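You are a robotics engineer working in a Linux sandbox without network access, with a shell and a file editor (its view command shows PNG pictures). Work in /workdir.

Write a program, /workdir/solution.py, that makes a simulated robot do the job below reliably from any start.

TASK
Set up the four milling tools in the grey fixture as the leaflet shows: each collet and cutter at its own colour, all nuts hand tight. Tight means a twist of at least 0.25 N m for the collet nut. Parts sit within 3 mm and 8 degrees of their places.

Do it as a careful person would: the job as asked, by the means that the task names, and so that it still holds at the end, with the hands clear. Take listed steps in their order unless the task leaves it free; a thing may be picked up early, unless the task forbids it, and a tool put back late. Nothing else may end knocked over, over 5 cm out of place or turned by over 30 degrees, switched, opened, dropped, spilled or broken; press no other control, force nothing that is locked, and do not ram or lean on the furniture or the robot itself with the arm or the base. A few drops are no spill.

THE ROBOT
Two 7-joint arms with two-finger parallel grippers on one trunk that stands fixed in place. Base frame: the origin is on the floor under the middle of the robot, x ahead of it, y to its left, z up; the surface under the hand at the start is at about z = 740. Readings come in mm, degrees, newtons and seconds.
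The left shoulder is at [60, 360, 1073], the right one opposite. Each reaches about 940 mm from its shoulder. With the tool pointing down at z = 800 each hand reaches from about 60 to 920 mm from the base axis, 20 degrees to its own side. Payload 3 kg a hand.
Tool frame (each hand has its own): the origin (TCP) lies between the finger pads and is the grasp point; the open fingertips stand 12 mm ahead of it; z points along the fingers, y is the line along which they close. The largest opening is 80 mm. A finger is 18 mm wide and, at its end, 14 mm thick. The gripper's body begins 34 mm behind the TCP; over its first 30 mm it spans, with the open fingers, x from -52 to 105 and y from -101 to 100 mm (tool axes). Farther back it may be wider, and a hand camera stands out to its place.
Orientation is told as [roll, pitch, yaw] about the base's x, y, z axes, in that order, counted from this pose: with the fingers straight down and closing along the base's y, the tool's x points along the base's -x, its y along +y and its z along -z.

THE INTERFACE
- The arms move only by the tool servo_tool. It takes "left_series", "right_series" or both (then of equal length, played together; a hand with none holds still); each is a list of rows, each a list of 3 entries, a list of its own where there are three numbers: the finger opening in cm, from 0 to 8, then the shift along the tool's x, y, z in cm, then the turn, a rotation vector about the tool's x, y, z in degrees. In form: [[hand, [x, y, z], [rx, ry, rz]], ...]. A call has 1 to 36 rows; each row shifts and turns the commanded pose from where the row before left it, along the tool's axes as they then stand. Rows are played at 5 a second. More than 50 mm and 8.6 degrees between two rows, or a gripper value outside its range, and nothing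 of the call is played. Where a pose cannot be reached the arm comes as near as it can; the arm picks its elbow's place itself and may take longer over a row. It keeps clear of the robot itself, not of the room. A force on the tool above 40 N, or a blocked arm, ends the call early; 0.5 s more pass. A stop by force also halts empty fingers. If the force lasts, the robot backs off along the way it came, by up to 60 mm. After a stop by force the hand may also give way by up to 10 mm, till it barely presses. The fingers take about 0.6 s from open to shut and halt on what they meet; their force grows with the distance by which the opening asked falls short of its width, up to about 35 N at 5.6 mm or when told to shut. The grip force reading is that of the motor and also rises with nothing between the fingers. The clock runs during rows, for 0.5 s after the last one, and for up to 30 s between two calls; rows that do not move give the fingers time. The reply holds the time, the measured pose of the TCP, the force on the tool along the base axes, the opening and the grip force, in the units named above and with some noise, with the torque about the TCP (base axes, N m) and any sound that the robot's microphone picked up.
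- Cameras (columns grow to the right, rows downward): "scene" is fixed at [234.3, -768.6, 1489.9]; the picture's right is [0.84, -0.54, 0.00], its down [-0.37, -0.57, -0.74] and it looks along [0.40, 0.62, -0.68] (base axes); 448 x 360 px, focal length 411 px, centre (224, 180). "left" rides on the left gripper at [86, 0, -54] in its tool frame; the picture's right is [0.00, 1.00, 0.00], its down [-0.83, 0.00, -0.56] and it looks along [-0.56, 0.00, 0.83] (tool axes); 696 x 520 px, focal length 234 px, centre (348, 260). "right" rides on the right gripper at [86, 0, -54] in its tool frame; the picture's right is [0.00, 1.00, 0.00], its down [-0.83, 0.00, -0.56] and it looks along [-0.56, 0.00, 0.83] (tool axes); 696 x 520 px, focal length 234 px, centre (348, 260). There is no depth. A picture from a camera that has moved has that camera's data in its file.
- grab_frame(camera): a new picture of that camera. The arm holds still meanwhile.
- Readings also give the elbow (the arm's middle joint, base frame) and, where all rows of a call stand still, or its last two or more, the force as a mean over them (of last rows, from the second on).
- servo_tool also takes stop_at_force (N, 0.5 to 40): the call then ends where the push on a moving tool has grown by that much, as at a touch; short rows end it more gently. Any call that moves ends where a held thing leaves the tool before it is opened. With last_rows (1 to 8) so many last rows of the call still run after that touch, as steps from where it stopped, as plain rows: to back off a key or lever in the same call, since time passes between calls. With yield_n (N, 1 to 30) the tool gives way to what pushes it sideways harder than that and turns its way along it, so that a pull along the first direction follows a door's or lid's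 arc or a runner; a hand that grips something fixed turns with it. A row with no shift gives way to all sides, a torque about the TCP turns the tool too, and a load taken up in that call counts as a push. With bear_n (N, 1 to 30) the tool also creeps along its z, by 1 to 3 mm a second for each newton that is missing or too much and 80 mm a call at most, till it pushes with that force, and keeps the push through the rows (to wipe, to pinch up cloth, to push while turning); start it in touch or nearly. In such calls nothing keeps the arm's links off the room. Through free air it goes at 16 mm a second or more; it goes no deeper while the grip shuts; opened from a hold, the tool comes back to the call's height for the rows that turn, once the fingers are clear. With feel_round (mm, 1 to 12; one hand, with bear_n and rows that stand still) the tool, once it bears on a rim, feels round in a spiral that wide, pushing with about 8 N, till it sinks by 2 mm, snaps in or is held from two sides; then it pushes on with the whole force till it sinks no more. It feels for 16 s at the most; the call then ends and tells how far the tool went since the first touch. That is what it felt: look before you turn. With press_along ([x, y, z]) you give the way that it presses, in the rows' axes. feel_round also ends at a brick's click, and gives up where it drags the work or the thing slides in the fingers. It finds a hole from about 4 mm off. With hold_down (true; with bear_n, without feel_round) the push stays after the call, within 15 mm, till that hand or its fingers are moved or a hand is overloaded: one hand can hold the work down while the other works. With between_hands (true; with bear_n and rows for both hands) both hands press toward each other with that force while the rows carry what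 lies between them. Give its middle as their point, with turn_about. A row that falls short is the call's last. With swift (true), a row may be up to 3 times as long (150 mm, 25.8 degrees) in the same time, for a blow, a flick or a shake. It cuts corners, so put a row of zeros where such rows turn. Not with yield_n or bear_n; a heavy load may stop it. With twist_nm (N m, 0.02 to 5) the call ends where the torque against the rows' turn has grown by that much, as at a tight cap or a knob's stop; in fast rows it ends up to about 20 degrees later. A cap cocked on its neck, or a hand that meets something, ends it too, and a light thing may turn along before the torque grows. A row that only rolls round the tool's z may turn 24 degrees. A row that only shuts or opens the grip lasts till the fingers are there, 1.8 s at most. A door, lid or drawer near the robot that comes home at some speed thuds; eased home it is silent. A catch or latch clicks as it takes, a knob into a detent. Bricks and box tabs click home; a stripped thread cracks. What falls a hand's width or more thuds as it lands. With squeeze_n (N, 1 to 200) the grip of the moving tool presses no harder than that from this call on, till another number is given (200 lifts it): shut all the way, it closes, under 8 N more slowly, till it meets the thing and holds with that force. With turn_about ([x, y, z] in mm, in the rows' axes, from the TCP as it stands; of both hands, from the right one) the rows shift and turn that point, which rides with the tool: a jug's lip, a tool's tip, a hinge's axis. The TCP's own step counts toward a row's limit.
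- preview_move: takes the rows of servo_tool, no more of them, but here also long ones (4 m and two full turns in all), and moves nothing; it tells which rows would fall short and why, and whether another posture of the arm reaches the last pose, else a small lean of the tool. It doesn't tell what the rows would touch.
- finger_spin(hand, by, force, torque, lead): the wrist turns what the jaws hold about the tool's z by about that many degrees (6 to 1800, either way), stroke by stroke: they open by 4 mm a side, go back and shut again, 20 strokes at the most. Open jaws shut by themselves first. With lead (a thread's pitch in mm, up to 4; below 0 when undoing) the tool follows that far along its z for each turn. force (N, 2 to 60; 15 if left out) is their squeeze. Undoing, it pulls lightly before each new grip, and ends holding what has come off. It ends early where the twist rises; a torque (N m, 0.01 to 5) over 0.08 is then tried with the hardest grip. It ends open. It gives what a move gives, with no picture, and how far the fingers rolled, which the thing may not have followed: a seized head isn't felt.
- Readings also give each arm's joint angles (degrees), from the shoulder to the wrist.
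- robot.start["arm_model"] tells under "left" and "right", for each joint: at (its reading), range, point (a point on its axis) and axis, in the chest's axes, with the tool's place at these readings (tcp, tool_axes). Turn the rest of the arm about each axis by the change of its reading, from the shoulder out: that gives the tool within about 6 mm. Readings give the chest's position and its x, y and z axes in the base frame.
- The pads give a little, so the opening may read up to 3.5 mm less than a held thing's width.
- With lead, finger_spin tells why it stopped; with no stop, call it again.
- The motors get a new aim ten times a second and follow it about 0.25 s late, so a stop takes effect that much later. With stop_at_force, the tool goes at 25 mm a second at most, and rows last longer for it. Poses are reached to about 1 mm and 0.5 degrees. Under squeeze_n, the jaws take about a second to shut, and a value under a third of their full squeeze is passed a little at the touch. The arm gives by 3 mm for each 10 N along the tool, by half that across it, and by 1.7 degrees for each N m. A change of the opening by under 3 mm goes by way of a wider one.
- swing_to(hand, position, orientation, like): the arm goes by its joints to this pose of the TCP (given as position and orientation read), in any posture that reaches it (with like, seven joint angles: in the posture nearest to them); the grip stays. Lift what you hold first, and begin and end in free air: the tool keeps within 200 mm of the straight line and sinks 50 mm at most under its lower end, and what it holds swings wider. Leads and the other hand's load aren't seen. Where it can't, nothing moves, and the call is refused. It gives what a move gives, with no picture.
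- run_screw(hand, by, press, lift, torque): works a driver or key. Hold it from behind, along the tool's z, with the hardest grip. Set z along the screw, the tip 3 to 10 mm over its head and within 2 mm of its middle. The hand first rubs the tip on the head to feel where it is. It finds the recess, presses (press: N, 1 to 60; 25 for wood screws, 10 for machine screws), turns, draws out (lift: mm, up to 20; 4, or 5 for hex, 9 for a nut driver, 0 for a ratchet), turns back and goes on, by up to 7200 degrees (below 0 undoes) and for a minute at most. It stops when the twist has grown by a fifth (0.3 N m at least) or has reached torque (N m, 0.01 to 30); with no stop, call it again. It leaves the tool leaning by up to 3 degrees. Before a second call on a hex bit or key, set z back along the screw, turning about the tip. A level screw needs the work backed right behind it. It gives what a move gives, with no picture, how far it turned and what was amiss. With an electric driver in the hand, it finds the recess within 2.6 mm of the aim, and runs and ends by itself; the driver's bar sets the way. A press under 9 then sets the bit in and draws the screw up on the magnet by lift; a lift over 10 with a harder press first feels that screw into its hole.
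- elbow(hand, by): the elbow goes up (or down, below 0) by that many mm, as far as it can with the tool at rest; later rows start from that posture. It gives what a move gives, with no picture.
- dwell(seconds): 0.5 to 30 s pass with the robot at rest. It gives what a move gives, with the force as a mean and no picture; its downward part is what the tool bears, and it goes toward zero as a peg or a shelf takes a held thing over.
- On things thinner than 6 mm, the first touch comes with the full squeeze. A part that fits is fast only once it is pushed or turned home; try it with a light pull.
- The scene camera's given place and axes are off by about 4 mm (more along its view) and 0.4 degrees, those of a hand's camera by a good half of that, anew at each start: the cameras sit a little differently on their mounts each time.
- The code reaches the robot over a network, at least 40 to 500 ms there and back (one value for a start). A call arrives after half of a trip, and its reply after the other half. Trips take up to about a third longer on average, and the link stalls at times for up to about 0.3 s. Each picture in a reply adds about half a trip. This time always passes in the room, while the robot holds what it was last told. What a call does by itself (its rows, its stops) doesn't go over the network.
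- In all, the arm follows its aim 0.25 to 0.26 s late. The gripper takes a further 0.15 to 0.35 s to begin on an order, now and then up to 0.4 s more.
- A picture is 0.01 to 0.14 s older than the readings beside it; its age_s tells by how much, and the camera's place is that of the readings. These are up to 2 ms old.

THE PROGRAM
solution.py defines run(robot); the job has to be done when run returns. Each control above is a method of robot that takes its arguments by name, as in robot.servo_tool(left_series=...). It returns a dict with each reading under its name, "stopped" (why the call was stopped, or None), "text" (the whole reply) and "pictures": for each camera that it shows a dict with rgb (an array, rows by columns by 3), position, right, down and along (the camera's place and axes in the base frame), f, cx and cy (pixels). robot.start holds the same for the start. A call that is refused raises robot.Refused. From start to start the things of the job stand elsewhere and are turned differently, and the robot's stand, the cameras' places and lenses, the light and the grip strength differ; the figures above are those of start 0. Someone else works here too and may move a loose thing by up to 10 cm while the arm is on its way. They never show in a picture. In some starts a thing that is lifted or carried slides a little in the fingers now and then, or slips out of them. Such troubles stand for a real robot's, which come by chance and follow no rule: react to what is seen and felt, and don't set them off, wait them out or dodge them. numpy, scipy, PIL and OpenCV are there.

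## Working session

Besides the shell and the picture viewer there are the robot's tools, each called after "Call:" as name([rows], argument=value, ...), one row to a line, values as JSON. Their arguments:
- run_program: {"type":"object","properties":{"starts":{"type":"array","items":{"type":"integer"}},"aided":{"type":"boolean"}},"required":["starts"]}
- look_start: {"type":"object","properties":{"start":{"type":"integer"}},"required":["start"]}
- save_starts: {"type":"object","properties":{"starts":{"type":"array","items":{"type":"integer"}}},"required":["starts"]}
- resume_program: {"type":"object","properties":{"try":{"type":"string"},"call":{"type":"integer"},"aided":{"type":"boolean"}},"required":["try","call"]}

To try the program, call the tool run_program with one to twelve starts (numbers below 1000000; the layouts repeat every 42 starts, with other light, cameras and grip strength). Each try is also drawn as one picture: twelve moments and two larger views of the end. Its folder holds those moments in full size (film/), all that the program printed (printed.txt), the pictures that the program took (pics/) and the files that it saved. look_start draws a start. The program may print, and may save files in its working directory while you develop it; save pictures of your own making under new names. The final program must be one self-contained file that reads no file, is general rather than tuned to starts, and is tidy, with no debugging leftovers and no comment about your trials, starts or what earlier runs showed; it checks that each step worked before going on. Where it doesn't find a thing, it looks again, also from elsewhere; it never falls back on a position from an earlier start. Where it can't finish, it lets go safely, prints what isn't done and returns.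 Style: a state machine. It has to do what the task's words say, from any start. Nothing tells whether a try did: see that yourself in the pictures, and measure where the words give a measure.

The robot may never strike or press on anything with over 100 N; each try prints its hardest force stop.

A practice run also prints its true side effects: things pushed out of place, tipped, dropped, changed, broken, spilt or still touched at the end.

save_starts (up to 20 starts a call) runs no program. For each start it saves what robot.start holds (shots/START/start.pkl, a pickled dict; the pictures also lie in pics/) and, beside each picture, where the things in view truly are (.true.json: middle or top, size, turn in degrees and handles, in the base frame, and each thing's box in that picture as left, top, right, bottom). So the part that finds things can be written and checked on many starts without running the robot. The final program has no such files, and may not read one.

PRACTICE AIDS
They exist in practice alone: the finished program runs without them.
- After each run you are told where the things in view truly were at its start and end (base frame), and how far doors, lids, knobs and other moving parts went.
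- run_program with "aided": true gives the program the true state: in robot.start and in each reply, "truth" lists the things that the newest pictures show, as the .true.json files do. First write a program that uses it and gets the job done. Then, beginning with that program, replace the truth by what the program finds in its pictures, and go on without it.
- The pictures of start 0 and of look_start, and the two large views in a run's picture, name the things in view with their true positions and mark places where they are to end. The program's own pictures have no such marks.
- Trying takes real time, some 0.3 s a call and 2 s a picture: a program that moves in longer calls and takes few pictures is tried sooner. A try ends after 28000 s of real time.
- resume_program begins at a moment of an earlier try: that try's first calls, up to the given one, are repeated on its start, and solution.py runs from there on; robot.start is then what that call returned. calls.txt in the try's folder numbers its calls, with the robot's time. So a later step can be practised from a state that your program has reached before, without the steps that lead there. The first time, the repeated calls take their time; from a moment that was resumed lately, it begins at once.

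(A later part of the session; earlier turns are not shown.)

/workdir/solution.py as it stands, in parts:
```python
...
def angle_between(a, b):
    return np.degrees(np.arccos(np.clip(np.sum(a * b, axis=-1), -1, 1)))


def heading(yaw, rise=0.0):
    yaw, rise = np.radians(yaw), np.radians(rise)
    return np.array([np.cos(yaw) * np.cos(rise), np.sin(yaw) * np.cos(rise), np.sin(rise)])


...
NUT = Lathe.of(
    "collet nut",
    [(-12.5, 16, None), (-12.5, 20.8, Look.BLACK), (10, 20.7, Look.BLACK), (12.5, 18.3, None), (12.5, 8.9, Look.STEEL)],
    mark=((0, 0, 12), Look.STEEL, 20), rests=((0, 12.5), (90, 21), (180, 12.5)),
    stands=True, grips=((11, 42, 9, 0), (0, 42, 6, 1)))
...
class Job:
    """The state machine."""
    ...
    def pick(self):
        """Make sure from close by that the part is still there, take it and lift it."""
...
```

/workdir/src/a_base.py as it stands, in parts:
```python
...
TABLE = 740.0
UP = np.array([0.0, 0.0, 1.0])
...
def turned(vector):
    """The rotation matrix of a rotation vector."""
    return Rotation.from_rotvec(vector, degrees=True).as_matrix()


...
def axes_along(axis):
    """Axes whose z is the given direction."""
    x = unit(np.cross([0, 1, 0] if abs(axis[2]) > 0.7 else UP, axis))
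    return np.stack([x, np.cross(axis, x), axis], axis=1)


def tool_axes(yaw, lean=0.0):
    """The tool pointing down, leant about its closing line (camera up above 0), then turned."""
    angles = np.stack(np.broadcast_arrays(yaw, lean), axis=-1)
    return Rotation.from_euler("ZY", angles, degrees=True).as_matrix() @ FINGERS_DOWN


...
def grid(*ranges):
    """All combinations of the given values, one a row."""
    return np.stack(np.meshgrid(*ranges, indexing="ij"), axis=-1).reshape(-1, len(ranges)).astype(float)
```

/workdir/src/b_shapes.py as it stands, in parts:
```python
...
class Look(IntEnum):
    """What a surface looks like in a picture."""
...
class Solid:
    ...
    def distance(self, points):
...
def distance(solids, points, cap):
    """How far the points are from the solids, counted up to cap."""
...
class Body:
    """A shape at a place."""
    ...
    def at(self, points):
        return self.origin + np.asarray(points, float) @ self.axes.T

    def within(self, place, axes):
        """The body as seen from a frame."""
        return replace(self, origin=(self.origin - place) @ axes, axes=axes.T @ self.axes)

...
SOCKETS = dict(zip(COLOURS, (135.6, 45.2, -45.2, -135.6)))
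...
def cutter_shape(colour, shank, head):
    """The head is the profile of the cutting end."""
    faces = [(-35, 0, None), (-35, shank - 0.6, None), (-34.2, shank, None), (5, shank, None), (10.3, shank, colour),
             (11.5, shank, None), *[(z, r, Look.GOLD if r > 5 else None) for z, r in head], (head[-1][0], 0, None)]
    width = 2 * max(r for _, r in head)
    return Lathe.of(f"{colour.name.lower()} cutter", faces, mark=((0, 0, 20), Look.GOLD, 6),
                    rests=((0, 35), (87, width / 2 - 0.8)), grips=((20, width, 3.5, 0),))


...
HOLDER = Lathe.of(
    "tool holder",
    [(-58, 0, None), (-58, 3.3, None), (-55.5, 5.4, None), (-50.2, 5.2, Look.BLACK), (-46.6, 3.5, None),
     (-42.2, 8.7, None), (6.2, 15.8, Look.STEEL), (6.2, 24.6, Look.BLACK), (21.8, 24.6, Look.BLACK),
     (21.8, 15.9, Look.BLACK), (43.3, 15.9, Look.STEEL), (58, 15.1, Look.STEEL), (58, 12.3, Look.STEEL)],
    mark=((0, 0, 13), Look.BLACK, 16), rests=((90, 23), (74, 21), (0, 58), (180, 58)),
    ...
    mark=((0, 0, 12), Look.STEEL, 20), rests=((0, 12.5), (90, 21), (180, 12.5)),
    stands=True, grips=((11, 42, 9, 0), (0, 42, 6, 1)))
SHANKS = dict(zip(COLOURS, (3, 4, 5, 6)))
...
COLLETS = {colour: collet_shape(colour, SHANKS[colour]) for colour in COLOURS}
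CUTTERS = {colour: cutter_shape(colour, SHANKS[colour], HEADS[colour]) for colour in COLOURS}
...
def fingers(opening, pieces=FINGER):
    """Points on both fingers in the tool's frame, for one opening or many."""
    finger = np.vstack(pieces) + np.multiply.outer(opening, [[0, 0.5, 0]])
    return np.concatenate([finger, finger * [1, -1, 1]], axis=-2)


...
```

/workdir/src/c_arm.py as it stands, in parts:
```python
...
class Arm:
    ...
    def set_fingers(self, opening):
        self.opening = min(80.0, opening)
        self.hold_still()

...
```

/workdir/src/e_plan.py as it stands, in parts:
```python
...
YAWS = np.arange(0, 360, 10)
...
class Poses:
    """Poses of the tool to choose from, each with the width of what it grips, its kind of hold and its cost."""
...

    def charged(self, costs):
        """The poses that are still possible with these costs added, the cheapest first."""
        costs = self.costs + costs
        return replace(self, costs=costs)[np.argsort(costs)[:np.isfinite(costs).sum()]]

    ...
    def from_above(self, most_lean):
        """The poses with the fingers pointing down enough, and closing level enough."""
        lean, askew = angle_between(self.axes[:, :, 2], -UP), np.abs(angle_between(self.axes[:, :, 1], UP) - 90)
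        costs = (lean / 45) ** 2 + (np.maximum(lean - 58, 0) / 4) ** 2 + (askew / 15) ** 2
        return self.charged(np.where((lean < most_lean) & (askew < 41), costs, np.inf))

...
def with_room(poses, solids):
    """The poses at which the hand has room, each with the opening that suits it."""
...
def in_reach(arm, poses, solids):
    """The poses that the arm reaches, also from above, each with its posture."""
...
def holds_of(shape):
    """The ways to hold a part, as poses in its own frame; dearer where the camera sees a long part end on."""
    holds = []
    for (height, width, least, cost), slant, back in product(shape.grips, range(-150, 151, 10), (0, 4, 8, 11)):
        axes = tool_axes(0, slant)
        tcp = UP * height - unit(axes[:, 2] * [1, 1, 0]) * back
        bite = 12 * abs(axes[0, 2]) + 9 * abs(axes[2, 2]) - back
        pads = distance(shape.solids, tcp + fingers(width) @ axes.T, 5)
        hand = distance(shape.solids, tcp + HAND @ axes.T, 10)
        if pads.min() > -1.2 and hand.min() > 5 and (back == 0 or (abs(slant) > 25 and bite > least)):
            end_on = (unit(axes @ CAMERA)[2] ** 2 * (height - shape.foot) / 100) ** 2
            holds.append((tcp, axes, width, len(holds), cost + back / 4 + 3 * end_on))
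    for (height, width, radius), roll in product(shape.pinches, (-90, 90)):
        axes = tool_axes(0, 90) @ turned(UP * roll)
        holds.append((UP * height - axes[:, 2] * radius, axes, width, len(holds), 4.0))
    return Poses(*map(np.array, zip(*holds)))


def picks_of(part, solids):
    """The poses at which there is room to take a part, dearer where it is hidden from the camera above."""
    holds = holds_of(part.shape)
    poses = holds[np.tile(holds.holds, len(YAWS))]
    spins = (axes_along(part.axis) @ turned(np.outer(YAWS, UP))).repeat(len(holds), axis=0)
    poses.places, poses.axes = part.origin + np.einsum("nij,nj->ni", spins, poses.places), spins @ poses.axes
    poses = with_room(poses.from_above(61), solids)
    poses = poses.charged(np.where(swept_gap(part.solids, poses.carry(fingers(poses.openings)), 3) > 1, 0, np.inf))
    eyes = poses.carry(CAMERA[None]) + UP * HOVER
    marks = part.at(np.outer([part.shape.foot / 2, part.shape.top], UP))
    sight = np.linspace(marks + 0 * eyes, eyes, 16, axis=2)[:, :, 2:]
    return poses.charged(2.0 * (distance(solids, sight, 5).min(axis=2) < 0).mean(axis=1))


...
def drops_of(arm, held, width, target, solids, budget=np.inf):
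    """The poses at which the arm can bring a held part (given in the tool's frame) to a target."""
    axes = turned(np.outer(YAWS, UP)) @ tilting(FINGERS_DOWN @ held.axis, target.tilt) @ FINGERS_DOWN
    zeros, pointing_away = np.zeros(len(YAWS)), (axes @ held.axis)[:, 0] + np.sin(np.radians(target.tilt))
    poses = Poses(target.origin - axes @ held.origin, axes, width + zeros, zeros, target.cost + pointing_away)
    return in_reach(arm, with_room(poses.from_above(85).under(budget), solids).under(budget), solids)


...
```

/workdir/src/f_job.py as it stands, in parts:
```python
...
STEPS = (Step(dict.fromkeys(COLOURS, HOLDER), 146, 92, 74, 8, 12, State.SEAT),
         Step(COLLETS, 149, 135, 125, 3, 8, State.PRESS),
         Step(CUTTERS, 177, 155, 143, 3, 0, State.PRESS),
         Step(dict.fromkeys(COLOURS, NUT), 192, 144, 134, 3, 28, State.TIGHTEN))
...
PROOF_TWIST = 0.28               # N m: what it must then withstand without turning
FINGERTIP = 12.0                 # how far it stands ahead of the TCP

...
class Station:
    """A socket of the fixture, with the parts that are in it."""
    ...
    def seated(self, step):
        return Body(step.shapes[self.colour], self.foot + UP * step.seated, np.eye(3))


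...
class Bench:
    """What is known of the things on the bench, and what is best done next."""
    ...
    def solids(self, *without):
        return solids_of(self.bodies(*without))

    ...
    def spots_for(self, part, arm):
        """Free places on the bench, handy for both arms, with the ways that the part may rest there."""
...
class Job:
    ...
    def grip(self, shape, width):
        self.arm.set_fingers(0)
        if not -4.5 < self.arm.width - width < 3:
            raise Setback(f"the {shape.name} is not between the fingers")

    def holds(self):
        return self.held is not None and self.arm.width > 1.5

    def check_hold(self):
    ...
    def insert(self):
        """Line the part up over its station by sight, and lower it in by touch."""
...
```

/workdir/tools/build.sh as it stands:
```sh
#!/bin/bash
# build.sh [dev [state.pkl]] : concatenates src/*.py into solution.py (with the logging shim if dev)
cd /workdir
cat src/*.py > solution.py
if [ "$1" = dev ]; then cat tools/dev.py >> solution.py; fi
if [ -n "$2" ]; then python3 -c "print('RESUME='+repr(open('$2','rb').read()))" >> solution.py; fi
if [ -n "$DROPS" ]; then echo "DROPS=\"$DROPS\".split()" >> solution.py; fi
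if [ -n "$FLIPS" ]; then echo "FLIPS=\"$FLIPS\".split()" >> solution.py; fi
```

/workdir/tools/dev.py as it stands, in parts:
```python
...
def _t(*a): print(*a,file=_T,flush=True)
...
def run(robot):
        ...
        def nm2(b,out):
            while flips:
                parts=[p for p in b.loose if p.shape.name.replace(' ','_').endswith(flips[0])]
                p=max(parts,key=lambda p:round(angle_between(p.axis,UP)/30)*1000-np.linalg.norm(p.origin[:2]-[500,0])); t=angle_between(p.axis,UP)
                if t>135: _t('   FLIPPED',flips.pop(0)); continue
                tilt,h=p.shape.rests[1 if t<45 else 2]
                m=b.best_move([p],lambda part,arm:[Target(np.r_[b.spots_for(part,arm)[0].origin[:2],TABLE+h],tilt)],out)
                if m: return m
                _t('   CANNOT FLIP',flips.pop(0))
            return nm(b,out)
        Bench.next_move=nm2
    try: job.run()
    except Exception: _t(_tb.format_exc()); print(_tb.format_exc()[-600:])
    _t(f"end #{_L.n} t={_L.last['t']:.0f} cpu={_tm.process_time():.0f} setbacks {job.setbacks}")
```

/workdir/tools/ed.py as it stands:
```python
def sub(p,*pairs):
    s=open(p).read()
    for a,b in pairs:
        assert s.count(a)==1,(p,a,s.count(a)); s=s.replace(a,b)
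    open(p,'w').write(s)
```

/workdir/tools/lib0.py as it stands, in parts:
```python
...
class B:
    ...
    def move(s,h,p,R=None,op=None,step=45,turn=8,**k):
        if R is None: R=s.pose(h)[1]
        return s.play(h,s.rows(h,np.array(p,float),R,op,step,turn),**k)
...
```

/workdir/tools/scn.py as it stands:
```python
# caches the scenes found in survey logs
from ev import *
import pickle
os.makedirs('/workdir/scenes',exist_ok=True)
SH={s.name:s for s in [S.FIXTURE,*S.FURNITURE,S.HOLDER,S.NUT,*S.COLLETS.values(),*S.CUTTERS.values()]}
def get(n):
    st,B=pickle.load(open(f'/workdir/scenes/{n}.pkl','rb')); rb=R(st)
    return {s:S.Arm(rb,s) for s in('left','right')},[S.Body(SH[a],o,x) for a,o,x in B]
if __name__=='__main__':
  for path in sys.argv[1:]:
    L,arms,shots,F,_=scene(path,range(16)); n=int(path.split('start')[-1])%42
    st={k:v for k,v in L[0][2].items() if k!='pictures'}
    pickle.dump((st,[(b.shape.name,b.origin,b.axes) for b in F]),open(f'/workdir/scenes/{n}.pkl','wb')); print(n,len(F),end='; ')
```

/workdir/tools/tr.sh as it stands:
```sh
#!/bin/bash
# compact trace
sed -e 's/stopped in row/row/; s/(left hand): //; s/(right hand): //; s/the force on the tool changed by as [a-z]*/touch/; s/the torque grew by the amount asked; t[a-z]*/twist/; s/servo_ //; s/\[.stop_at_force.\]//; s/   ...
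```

```bash
cd /workdir; grep -n 'pinches' src/*.py; sed -n '95,170p' src/b_shapes.py
```

```text
src/b_shapes.py:118:    pinches: tuple = ()          # holds along it: height, width and the TCP's distance from the axis
src/b_shapes.py:242:                    pinches=((0, 34, 5), (0, 34, 9)))
src/b_shapes.py:265:    pinches=((14, 16, 30),))
src/e_plan.py:110:    for (height, width, radius), roll in product(shape.pinches, (-90, 90)):
    return np.column_stack([points[:, :3], np.broadcast_to(normals, (len(points), 3)), np.full(len(points), look)])


@dataclass(eq=False)
class Shape:
    """A thing in its own frame: what it fills, how it looks, and how it can rest."""
    name: str
    solids: list
    skin: np.ndarray
    edges: np.ndarray
    mark: tuple                  # its most telling spot: place, look and radius
    rests: tuple = ((0, 0),)     # tilt of its z, and height of its origin above what bears it

    def outline(self, eye):
        return self.edges


@dataclass(eq=False)
class Lathe(Shape):
    """A part that is round about its z."""
    profile: np.ndarray = None   # height and radius, from the foot round the outside to the top
    stands: bool = False         # whether it is safe upright on the bench
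    grips: tuple = ()            # holds across it: height, width, how far past the axis the pads must reach, cost
    pinches: tuple = ()          # holds along it: height, width and the TCP's distance from the axis

    @classmethod
    def of(cls, name, faces, **more):
        """Faces are the profile's corners, each with the look of the face that ends there."""
        profile = np.array([face[:2] for face in faces], float)
        solids, skin = [], []
        for (z0, r0), (z1, r1), (_, _, look) in zip(profile, profile[1:], faces[1:]):
            if z1 > z0:
                solids.append(Solid.rod(z0, z1, (r0, r1)))
            if look is not None:
                share = np.tile([0.2, 0.8, 0.5], 4)[:, None]
                points = circle(12) * (r0 + (r1 - r0) * share) + UP * (z0 + (z1 - z0) * share)
                skin.append(patch(points, look, unit(circle(12) * (z1 - z0) - UP * (r1 - r0))))
        edges = np.vstack([rim(UP * z, r, int(12 + r)) for z, r in profile if r > 0])
        return cls(name, solids, np.vstack(skin), edges, profile=profile, **more)

    @property
    def foot(self):
        return self.profile[0, 0]

    @property
    def top(self):
        return self.profile[-1, 0]

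    @property
    def hull(self):
        """Points all round it."""
        return np.vstack([solid.ends().reshape(-1, 3)[::2] for solid in self.solids])

    def outline(self, eye):
        """Its rims and its contour, as far as it does not hide them itself."""
        edges = [self.edges]
        for (z0, r0), (z1, r1) in zip(self.profile, self.profile[1:]):
            spread = (r0 + (r1 - r0) * (eye[2] - z0) / max(z1 - z0, 1e-6)) / max(np.hypot(*eye[:2]), 1e-6)
            if z1 > z0 and abs(spread) < 1:
                for sign in (-1, 1):
                    out = heading(np.degrees(np.arctan2(eye[1], eye[0]) + sign * np.arccos(spread)))
                    edges.append(line(out * r0 + UP * z0, out * r1 + UP * z1, 2.0))
        edges = np.vstack(edges)
        rays = edges[:, None, :3] + unit(eye - edges[:, :3])[:, None] * np.geomspace(1.5, 70, 16)[:, None]
        radius = np.interp(rays[..., 2], *self.profile[1:-1].T, left=0, right=0)
        return edges[(np.hypot(rays[..., 0], rays[..., 1]) > radius - 0.2).all(axis=1)]


@dataclass(eq=False)
class Body:
    """A shape at a place."""
    shape: Shape
    origin: np.ndarray
    axes: np.ndarray
    grade: float = 0.0           # how well the pictures bear it out
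```

```bash
cd /workdir; python3 - <<'E'
import sys; sys.path.insert(0,'tools')
from ed import sub
sub('src/b_shapes.py',
("    pinches: tuple = ()          # holds along it: height, width and the TCP's distance from the axis",
 "    pinches: tuple = ()          # holds askew or along it: height, the TCP's distance from the axis, skew, cost"),
("pinches=((0, 34, 5), (0, 34, 9)))","pinches=((0, 5, 90, 4), (0, 9, 90, 4), (0, 8, 65, 8), (0, 8, 45, 8)))"),
("grips=((20, width, 3.5, 0),))","grips=((20, width, 3.5, 0),),\n                    pinches=tuple((0, 14.6 - width / 2, skew, 8) for skew in (45, 65, 90)))"),
("pinches=((14, 16, 30),))","pinches=((14, 30, 90, 4),))"),
("    stands=True, grips=((11, 42, 9, 0), (0, 42, 6, 1)))","    stands=True, grips=((11, 42, 9, 0), (0, 42, 6, 1), (-11, 42, 9, 2)),\n    pinches=((0, 15, 90, 4), (0, 5, 90, 4), (0, 5, 60, 8)))"))
sub('src/e_plan.py',
("""    for (height, width, radius), roll in product(shape.pinches, (-90, 90)):
        axes = tool_axes(0, 90) @ turned(UP * roll)
        holds.append((UP * height - axes[:, 2] * radius, axes, width, len(holds), 4.0))
""","""    between_pads = grid([-9, 0, 9], np.arange(-45, 45, 0.25), range(-4, 13, 2))
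    for height, radius, skew, cost in shape.pinches:
        for roll in sorted({skew, -skew, 180 - skew, skew - 180}):
            axes = tool_axes(0, 90) @ turned(UP * roll)
            tcp = UP * height - axes[:, 2] * radius
            span = between_pads[distance(shape.solids, tcp + between_pads @ axes.T, 1) < 0, 1]
            holds.append((tcp + axes[:, 1] * (span.min() + span.max()) / 2, axes, np.ptp(span), len(holds), cost))
"""))
sub('src/f_job.py',
("""        self.arm.set_fingers(0)
        if not -4.5 < self.arm.width - width < 3:
""","""        \"\"\"Shut the fingers on a part. To move a small one aside, any hold will do.\"\"\"
        self.arm.set_fingers(0)
        least = width - 4.5 if self.station or shape is HOLDER else EMPTY
        if not least < self.arm.width < width + 3:
"""),
("self.arm.width > 1.5\n","self.arm.width > EMPTY\n"),
("FINGERTIP = 12.0 ","EMPTY = 1.5                      # the opening under which nothing is between the fingers\nFINGERTIP = 12.0 "))
E
tools/build.sh; cd tools; python3 -c "
from scn import *
for s in (S.HOLDER,S.NUT,S.COLLETS[S.Look.RED],S.CUTTERS[S.Look.RED],S.CUTTERS[S.Look.BLUE]):
    h=S.holds_of(s); k=np.abs(h.axes[:,2,1])>0.3; print(s.name,len(h),h.widths[k])
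"; (timeout 540 python3 odd.py 0 12 > /tmp/d1.txt 2>&1 & timeout 540 python3 odd.py 1 32 > /tmp/d2.txt 2>&1; wait); cat /tmp/d1.txt /tmp/d2.txt | grep -v ' 0 '
```

```text
tool holder 139 [15.5 15.5]
collet nut 189 [24.75 24.75 25.   25.   39.   39.   39.   39.  ]
red collet 174 [33.75 33.75 34.   34.   37.5  37.5  37.5  37.5  31.75 31.75 31.75 31.75]
red cutter 97 [29.25 29.25 29.25 29.25 54.25 54.25 54.25 54.25 65.5  65.5 ]
blue cutter 94 [37.   37.   37.   37.   65.25 65.25 65.25 65.25 67.5  67.5 ]
green collet 84 -150 ['l7>in', 'r9>in', 'l6>in']
green collet 84 -85 ['r12>84 l7>in', 'r7>in', 'r17>84 r5>in']
green collet 84 70 ['r20>84 r5>in', 'r13>in', 'r20>84 r5>in']
green collet 84 110 ['r12>84 l6>in', 'r11>84 l7>in', 'l18>84 r5>in']
green collet 84 200 ['l12>84 r5>in', 'r9>84 r5>in', 'r11>84 r5>in']
green collet 180 -150 ['r39>110 l7>in']
green collet 180 -85 ['r39>110 l7>in']
green collet 180 70 ['r40>110 r5>in']
green collet 180 110 ['r41>110 l6>in']
green collet 180 200 ['l44>110 r5>in']
green cutter 87 -150 ['r6>87 r6>in', 'r7>in', 'r10>in']
green cutter 87 -85 ['STUCK', 'STUCK', 'STUCK']
green cutter 87 70 ['r8>in', 'STUCK', 'STUCK']
green cutter 87 110 ['STUCK', 'r11>87 r7>in', 'l9>87 r7>in']
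green cutter 87 200 ['l10>87 l8>in', 'STUCK', 'l11>87 l8>in']
collet nut 90 -150 ['r6>in', 'r3>in', 'r8>90 r6>in']
collet nut 90 -85 ['l6>in', 'r11>90 r4>in', 'l11>in']
collet nut 90 70 ['r4>in', 'l13>90 l4>in', 'l22>90 l4>in']
collet nut 90 110 ['r6>in', 'r12>90 r4>in', 'l10>90 l4>in']
collet nut 90 200 ['r12>90 r13>in', 'l13>90 r6>in', 'r8>90 r3>in']
collet nut 180 -150 ['r35>110 l6>in']
collet nut 180 -85 ['r35>110 l7>in']
collet nut 180 70 ['STUCK']
collet nut 180 110 ['r35>110 r3>in']
collet nut 180 200 ['r36>110 r3>in']
green cutter 87 -150 ['r11>in', 'r7>in', 'l8>in']
green cutter 87 -85 ['STUCK', 'r12>in', 'r7>in']
green cutter 87 70 ['STUCK', 'STUCK', 'STUCK']
green cutter 87 110 ['r7>in', 'STUCK', 'STUCK']
green cutter 87 200 ['STUCK', 'r17>87 r7>in', 'r14>87 r6>in']
```

```bash
cd /workdir/tools; cat > /tmp/a.py <<'E'
import sys; sys.path.insert(0,'/workdir/tools')
from scn import *
arms,F=get(12)
for c in (S.Look.RED,S.Look.GREEN,S.Look.BLUE):
    sh=S.CUTTERS[c]; p=S.Body(sh,np.array([450,0,740+sh.rests[1][1]]),S.turned([0,0,90])@S.turned([0,87,0]))
    h=S.holds_of(sh); k=np.abs(h.axes[:,2,1])>0.3
    P=S.picks_of(p,[]); print(c.name,[(int(i),round(P[P.holds==i].least,1)) for i in h.holds[k]])
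    for i in h.holds[k][::4]:
        best=None
        for y in S.YAWS:
            sp=S.axes_along(p.axis)@S.turned([0,0,y]); ax=sp@h.axes[i]; pl=p.origin+sp@h.places[i]
            if ax[2,2]<-0.99: print('  ',i,y,(pl+S.fingers(h.widths[i]+16)@ax.T)[:,2].min()-740)
E
python3 /tmp/a.py
```

```text
RED [(87, np.float64(inf)), (88, np.float64(inf)), (89, np.float64(inf)), (90, np.float64(inf)), (91, np.float64(inf)), (92, np.float64(inf)), (93, np.float64(inf)), (94, np.float64(inf)), (95, np.float64(inf)), (96, np.float64(inf))]
   87 90 0.17634676122668225
   91 90 -0.6830209819015636
   95 90 -1.1654059349525596
GREEN [(85, np.float64(inf)), (86, np.float64(inf)), (87, np.float64(inf)), (88, np.float64(inf)), (89, np.float64(inf)), (90, np.float64(inf)), (91, np.float64(inf)), (92, np.float64(inf)), (93, np.float64(inf)), (94, np.float64(inf))]
   85 90 0.07416607036498135
   89 90 -0.8968783025577522
   93 90 -1.1658170745263305
BLUE [(84, np.float64(inf)), (85, np.float64(inf)), (86, np.float64(inf)), (87, np.float64(inf)), (88, np.float64(inf)), (89, np.float64(inf)), (90, np.float64(inf)), (91, np.float64(inf)), (92, np.float64(inf)), (93, np.float64(inf))]
   84 90 0.02153338304162844
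   88 90 -1.012581537254846
   92 90 -1.1629390975108436
```

```bash
cd /workdir; python3 - <<'E'
import sys; sys.path.insert(0,'tools')
from ed import sub
sub('src/b_shapes.py',
("height, the TCP's distance from the axis, skew, cost","height, the TCP's way from the axis, slant, skew, cost"),
("pinches=((0, 5, 90, 4), (0, 9, 90, 4), (0, 8, 65, 8), (0, 8, 45, 8)))","pinches=((0, 5, 90, 90, 4), (0, 9, 90, 90, 4), (0, 6, 84, 65, 8), (0, 6, 84, 45, 8)))"),
("pinches=tuple((0, 14.6 - width / 2, skew, 8) for skew in (45, 65, 90)))","pinches=tuple((0, tcp - width / 2, 87, skew, 8) for tcp in (14.4, 16) for skew in (45, 65, 90)))"),
("pinches=((14, 30, 90, 4),))","pinches=((14, 30, 90, 90, 4),))"),
("pinches=((0, 15, 90, 4), (0, 5, 90, 4), (0, 5, 60, 8)))","pinches=((0, 15, 90, 90, 4), (0, 5, 90, 90, 4), (0, 5, 90, 60, 8)))"))
sub('src/e_plan.py',("for height, radius, skew, cost in","for height, radius, slant, skew, cost in"),("axes = tool_axes(0, 90) @ turned(UP * roll)","axes = tool_axes(0, slant) @ turned(UP * roll)"))
E
tools/build.sh; cd tools; (timeout 540 python3 odd.py 0 2 > /tmp/d1.txt 2>&1 & timeout 540 python3 odd.py 1 2 > /tmp/d2.txt 2>&1; wait); cat /tmp/d1.txt /tmp/d2.txt | grep -v ' 0 '
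```

```text
green cutter 87 -150 ['r8>87 r7>in', 'l12>in', 'l10>in']
green cutter 87 -85 ['STUCK', 'r11>87 r6>in', 'l9>in']
green cutter 87 70 ['r11>87 r6>in', 'STUCK', 'r11>in']
green cutter 87 110 ['STUCK', 'r8>in', 'r13>87 l9>in']
green cutter 87 200 ['STUCK', 'STUCK', 'r8>87 r7>in']
green cutter 87 -150 ['r8>87 r7>in', 'r6>87 r6>in', 'l11>in']
green cutter 87 -85 ['l8>in', 'r15>87 r6>in', 'r8>in']
green cutter 87 70 ['STUCK', 'r11>87 r6>in', 'STUCK']
green cutter 87 110 ['r10>in', 'STUCK', 'r7>in']
green cutter 87 200 ['l11>in', 'STUCK', 'r10>87 r7>in']
```

```bash
cd /workdir/tools; cat > /tmp/a.py <<'E'
import sys; sys.path.insert(0,'/workdir/tools')
from scn import *
arms,F=get(12); A=list(arms.values()); B=S.Bench(A); B.fixture=F[0]; B.furniture={b.shape:b for b in F[1:4]}
B.stations=[S.Station(c,F[0].at([0,y,0])) for c,y in S.SOCKETS.items()]
for st in B.stations: st.parts=[st.seated(s) for s in S.STEPS[:3]]
sh=S.CUTTERS[S.Look.GREEN]
for dx in (-150,110,200):
  for yaw in (60,90):
    p=S.Body(sh,B.stations[1].foot+[dx,0,sh.rests[1][1]],S.turned([0,0,yaw])@S.turned([0,87,0]))
    h=S.holds_of(sh); k=np.abs(h.axes[:,2,1])>0.3
    P=S.picks_of(p,B.solids()); P=P[np.isin(P.holds,h.holds[k])]; R=S.in_reach(A[1],P,B.solids())
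    print(dx,yaw,len(P),round(P.least,1),len(R),round(R.least,1),sorted(set(R.widths.tolist())),end=' ')
    if len(R):
        pk=R[0]; held=p.within(pk.places,pk.axes); print([(t.tilt,round(S.drops_of(A[1],held,pk.widths,t,B.solids()).least,1)) for t in B.spots_for(p,A[1])],end='')
    print()
E
python3 /tmp/a.py
```

```text
-150 60 24 8.6 24 8.6 [32.75, 33.0, 63.5, 70.0] [(87, np.float64(0.7)), (50, np.float64(inf)), (110, np.float64(inf))]
-150 90 23 8.6 23 8.6 [32.75, 33.0, 63.5, 70.0] [(87, np.float64(0.6)), (50, np.float64(inf)), (110, np.float64(inf))]
110 60 15 8.6 2 13.5 [70.0] [(87, np.float64(0.9)), (50, np.float64(inf)), (110, np.float64(inf))]
110 90 16 8.6 1 12.8 [70.0] [(87, np.float64(0.9)), (50, np.float64(inf)), (110, np.float64(inf))]
200 60 9 8.6 0 inf [] 
200 90 17 8.6 0 inf [] 
```

```bash
cd /workdir; python3 - <<'E'
import sys; sys.path.insert(0,'tools')
from ed import sub
sub('src/b_shapes.py',
("holds askew or along it: height, the TCP's way from the axis, slant, skew, cost","holds along it: height, width and the TCP's distance from the axis"),
("pinches=((0, 5, 90, 90, 4), (0, 9, 90, 90, 4), (0, 6, 84, 65, 8), (0, 6, 84, 45, 8)))","pinches=((0, 34, 5), (0, 34, 9)))"),
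(",\n                    pinches=tuple((0, tcp - width / 2, 87, skew, 8) for tcp in (14.4, 16) for skew in (45, 65, 90)))",")"),
("pinches=((14, 30, 90, 90, 4),))","pinches=((14, 16, 30),))"),
(",\n    pinches=((0, 15, 90, 90, 4), (0, 5, 90, 90, 4), (0, 5, 90, 60, 8)))",")"))
s=open('src/e_plan.py').read()
a=s.index("    between_pads = grid("); b=s.index("    return Poses(*map(np.array, zip(*holds)))")
s=s[:a]+"""    for (height, width, radius), roll in product(shape.pinches, (-90, 90)):
        axes = tool_axes(0, 90) @ turned(UP * roll)
        holds.append((UP * height - axes[:, 2] * radius, axes, width, len(holds), 4.0))
"""+s[b:]
open('src/e_plan.py','w').write(s)
sub('src/e_plan.py',
("def picks_of(part, solids):",'''def scoops_of(part):
    """Poses for taking a small lying part askew, just over what it lies on; it turns as the fingers shut."""
    axes, hull = tool_axes(*grid(YAWS, range(-30, 31, 15)).T), part.at(part.shape.hull)
    pad = grid(range(-9, 10, 3), [0], range(-8, 13, 2)) @ np.swapaxes(axes, 1, 2)
    heights = max(TABLE, hull[:, 2].min()) + 1.7 - pad[..., 2].min(axis=1)
    meets = np.exp(-((heights[:, None] + pad[..., 2] - part.origin[2]) / 3) ** 2) + 1e-9
    places = part.origin - np.einsum("nm,nmi->ni", meets / meets.sum(axis=1, keepdims=True), pad)
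    places[:, 2] = heights
    widths, skew = np.ptp(hull @ axes[:, :, 1].T, axis=0), np.abs(axes[:, :, 1] @ part.axis)
    return Poses(places, axes, widths, -1 - np.arange(len(axes)), 6 + 4 * skew)[(skew > 0.67) & (widths < 73)]


def picks_of(part, solids):'''),
("    poses = with_room(poses.from_above(61), solids)\n","    poses = with_room((poses + scoops_of(part)).from_above(61), solids)\n"),
("    def charged(self, costs):",'''    def __add__(self, other):
        pairs = zip(vars(self).values(), vars(other).values())
        return Poses(*(np.concatenate(pair) for pair in pairs if pair[0] is not None))

    def charged(self, costs):'''))
E
tools/build.sh; cd tools; (timeout 540 python3 odd.py 0 21 > /tmp/d1.txt 2>&1 & timeout 540 python3 odd.py 1 23 > /tmp/d2.txt 2>&1; wait); cat /tmp/d1.txt /tmp/d2.txt | grep -v -e ' 0 ' -e ' 180 '
```

```text
green cutter 87 -150 ['r8>87 r7>in', 'l12>in', 'l10>in']
green cutter 87 -85 ['STUCK', 'r11>87 r6>in', 'l9>in']
green cutter 87 70 ['r11>87 r6>in', 'STUCK', 'r11>in']
green cutter 87 110 ['r13>87 r6>in', 'r8>in', 'r14>87 l9>in']
green cutter 87 200 ['r27>87 r7>in', 'r16>87 r6>in', 'r8>87 r7>in']
green collet 84 -150 ['r9>in', 'l7>in', 'r5>in']
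green collet 84 -85 ['r20>84 r5>in', 'r6>in', 'r12>84 l7>in']
green collet 84 70 ['r19>84 r5>in', 'l21>84 r5>in', 'r18>84 r5>in']
green collet 84 110 ['r6>in', 'r5>in', 'r6>in']
green collet 84 200 ['l13>84 r5>in', 'r16>in', 'r13>84 r5>in']
green cutter 87 -150 ['r8>87 r7>in', 'r6>87 r6>in', 'l11>in']
green cutter 87 -85 ['l8>in', 'r16>87 r6>in', 'r8>in']
green cutter 87 70 ['r18>87 l8>in', 'r11>87 r6>in', 'STUCK']
green cutter 87 110 ['r10>in', 'r16>87 r7>in', 'r7>in']
green cutter 87 200 ['l11>in', 'l16>87 r7>in', 'r14>87 r7>in']
collet nut 90 -150 ['l7>in', 'r4>in', 'l7>in']
collet nut 90 -85 ['r9>in', 'l8>in', 'r14>90 r3>in']
collet nut 90 70 ['r29>90 r13>in', 'l10>in', 'r5>in']
collet nut 90 110 ['l14>90 l4>in', 'r10>90 l7>in', 'r11>90 l4>in']
collet nut 90 200 ['l8>in', 'r9>90 r4>in', 'r21>90 r3>in']
```

```bash
cd /workdir; python3 - <<'E'
import sys; sys.path.insert(0,'tools')
from ed import sub
sub('tools/dev.py',("tilt,h=p.shape.rests[1 if t<45 else 2]","tilt=74 if t<45 else 135 if p.shape is NUT else 156; h=-(p.shape.hull@heading(0,90-tilt)).min()"),
("    try: job.run()\n","""    scoops=list(globals().get('SCOOPS',[]))
    if scoops:
        po=picks_of
        def po2(part,solids):
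            P=po(part,solids)
            if part.shape.name.replace(' ','_') in scoops and 45<angle_between(part.axis,UP)<135 and not flips: return P[P.holds<0]
            return P
        globals()['picks_of']=po2
        pd=Job.put_down
        def pd2(s):
            n=s.held.shape.name.replace(' ','_')
            if s.move.pick.holds<0 and n in scoops: scoops.remove(n); _t('   SCOOPED',n,'w',s.arm.width)
            return pd(s)
        Job.put_down=pd2
    try: job.run()
"""))
E
echo 'if [ -n "$SCOOPS" ]; then echo "SCOOPS=\"$SCOOPS\".split()" >> solution.py; fi' >> tools/build.sh; FLIPS="nut green_collet" DROPS="red_cutter yellow_cutter" SCOOPS="red_cutter yellow_cutter green_collet" tools/build.sh dev; tail -3 solution.py
```

```text
DROPS="red_cutter yellow_cutter".split()
FLIPS="nut green_collet".split()
SCOOPS="red_cutter yellow_cutter green_collet".split()
```

Call:
run_program(starts=[74], aided=true)

```text
start 74: the program ran to its end; ended at 1678 s after 803 calls; force stops 0; side effects: none; picture: runs/025_start74/film.png
truly, at the start (base frame, mm): tool holder middle [555.0, -98.0, 763.0], turned -48.0 degrees; red collet middle [719.0, -497.0, 763.0], turned -177.0 degrees; ball nose cutter middle [663.0, -561.0, 779.0], turned -177.0 degrees; tool holder middle [505.0, -173.0, 763.0], turned 88.0 degrees; yellow collet middle [570.0, -324.0, 757.0], turned 40.0 degrees; taper cutter middle [782.0, -554.0, 781.0], turned -177.0 degrees; tool holder middle [912.0, 135.0, 763.0], turned 144.0 degrees; green collet middle [880.0, -455.0, 757.0], turned 40.0 degrees; end cutter middle [603.0, -564.0, 781.0], turned -177.0 degrees; tool holder middle [732.0, 46.0, 762.0], turned -113.0 degrees; blue collet middle [678.0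, -462.0, 757.0], turned 106.0 degrees; roughing cutter middle [723.0, -557.0, 780.0], turned -177.0 degrees; collet nut middle [830.0, 28.0, 752.0], turned -179.0 degrees; collet nut middle [817.0, -102.0, 752.0], turned -56.0 degrees; collet nut middle [840.0, -248.0, 752.0], turned 135.0 degrees; collet nut middle [748.0, -282.0, 752.0], turned -16.0 degrees
truly, at the end (base frame, mm): tool holder middle [680.0, -305.0, 814.0], turned -91.0 degrees; red collet middle [719.0, -497.0, 763.0], turned -177.0 degrees; ball nose cutter middle [663.0, -561.0, 779.0], turned -177.0 degrees; tool holder middle [680.0, -215.0, 814.0], turned 89.0 degrees; yellow collet middle [570.0, -324.0, 757.0], turned 40.0 degrees; taper cutter middle [782.0, -554.0, 781.0], turned -177.0 degrees; tool holder middle [964.0, 121.0, 761.0], turned 146.0 degrees; green collet middle [393.0, -19.0, 757.0], turned -54.0 degrees; end cutter middle [603.0, -564.0, 781.0], turned -177.0 degrees; tool holder middle [680.0, -34.0, 814.0], turned -90.0 degrees; blue collet middle [678.0, -462.0, 757.0], turned 106.0 degrees; roughing cutter middle [723.0, -557.0, 780.0], turned -177.0 degrees; collet nut middle [830.0, 28.0, 752.0], turned -179.0 degrees; collet nut middle [817.0, -102.0, 752.0], turned -56.0 degrees; collet nut middle [840.0, -248.0, 752.0], turned 135.0 degrees; collet nut middle [748.0, -282.0, 752.0], turned -16.0 degrees
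Setback in pick: the tool holder is no longer where it was
Setback in choose: no part that is due can be found and reached
Setback in choose: no part that is due can be found and reached
Setback in choose: no part that is due can be found and reached
Setback in choose: no part that is due can be found and reached
Setback in choose: no part that is due can be found and reached
Setback in choose: no part that is due can be found and reached
Setback in choose: no part that is due can be found and reached
Setback in choose: no part that is due can be found and reached
Setback in choose: no part that is due can be found and reached
Setback in choose: no part that is due can be found and reached
Not done at the red socket: red collet, red cutter, collet nut.
Not done at the yellow socket: tool holder, yellow collet, yellow cutter, collet nut.
Not done at the green socket: green collet, green cutter, collet nut.
Not done at the blue socket: blue collet, blue cutter, collet nut.
```

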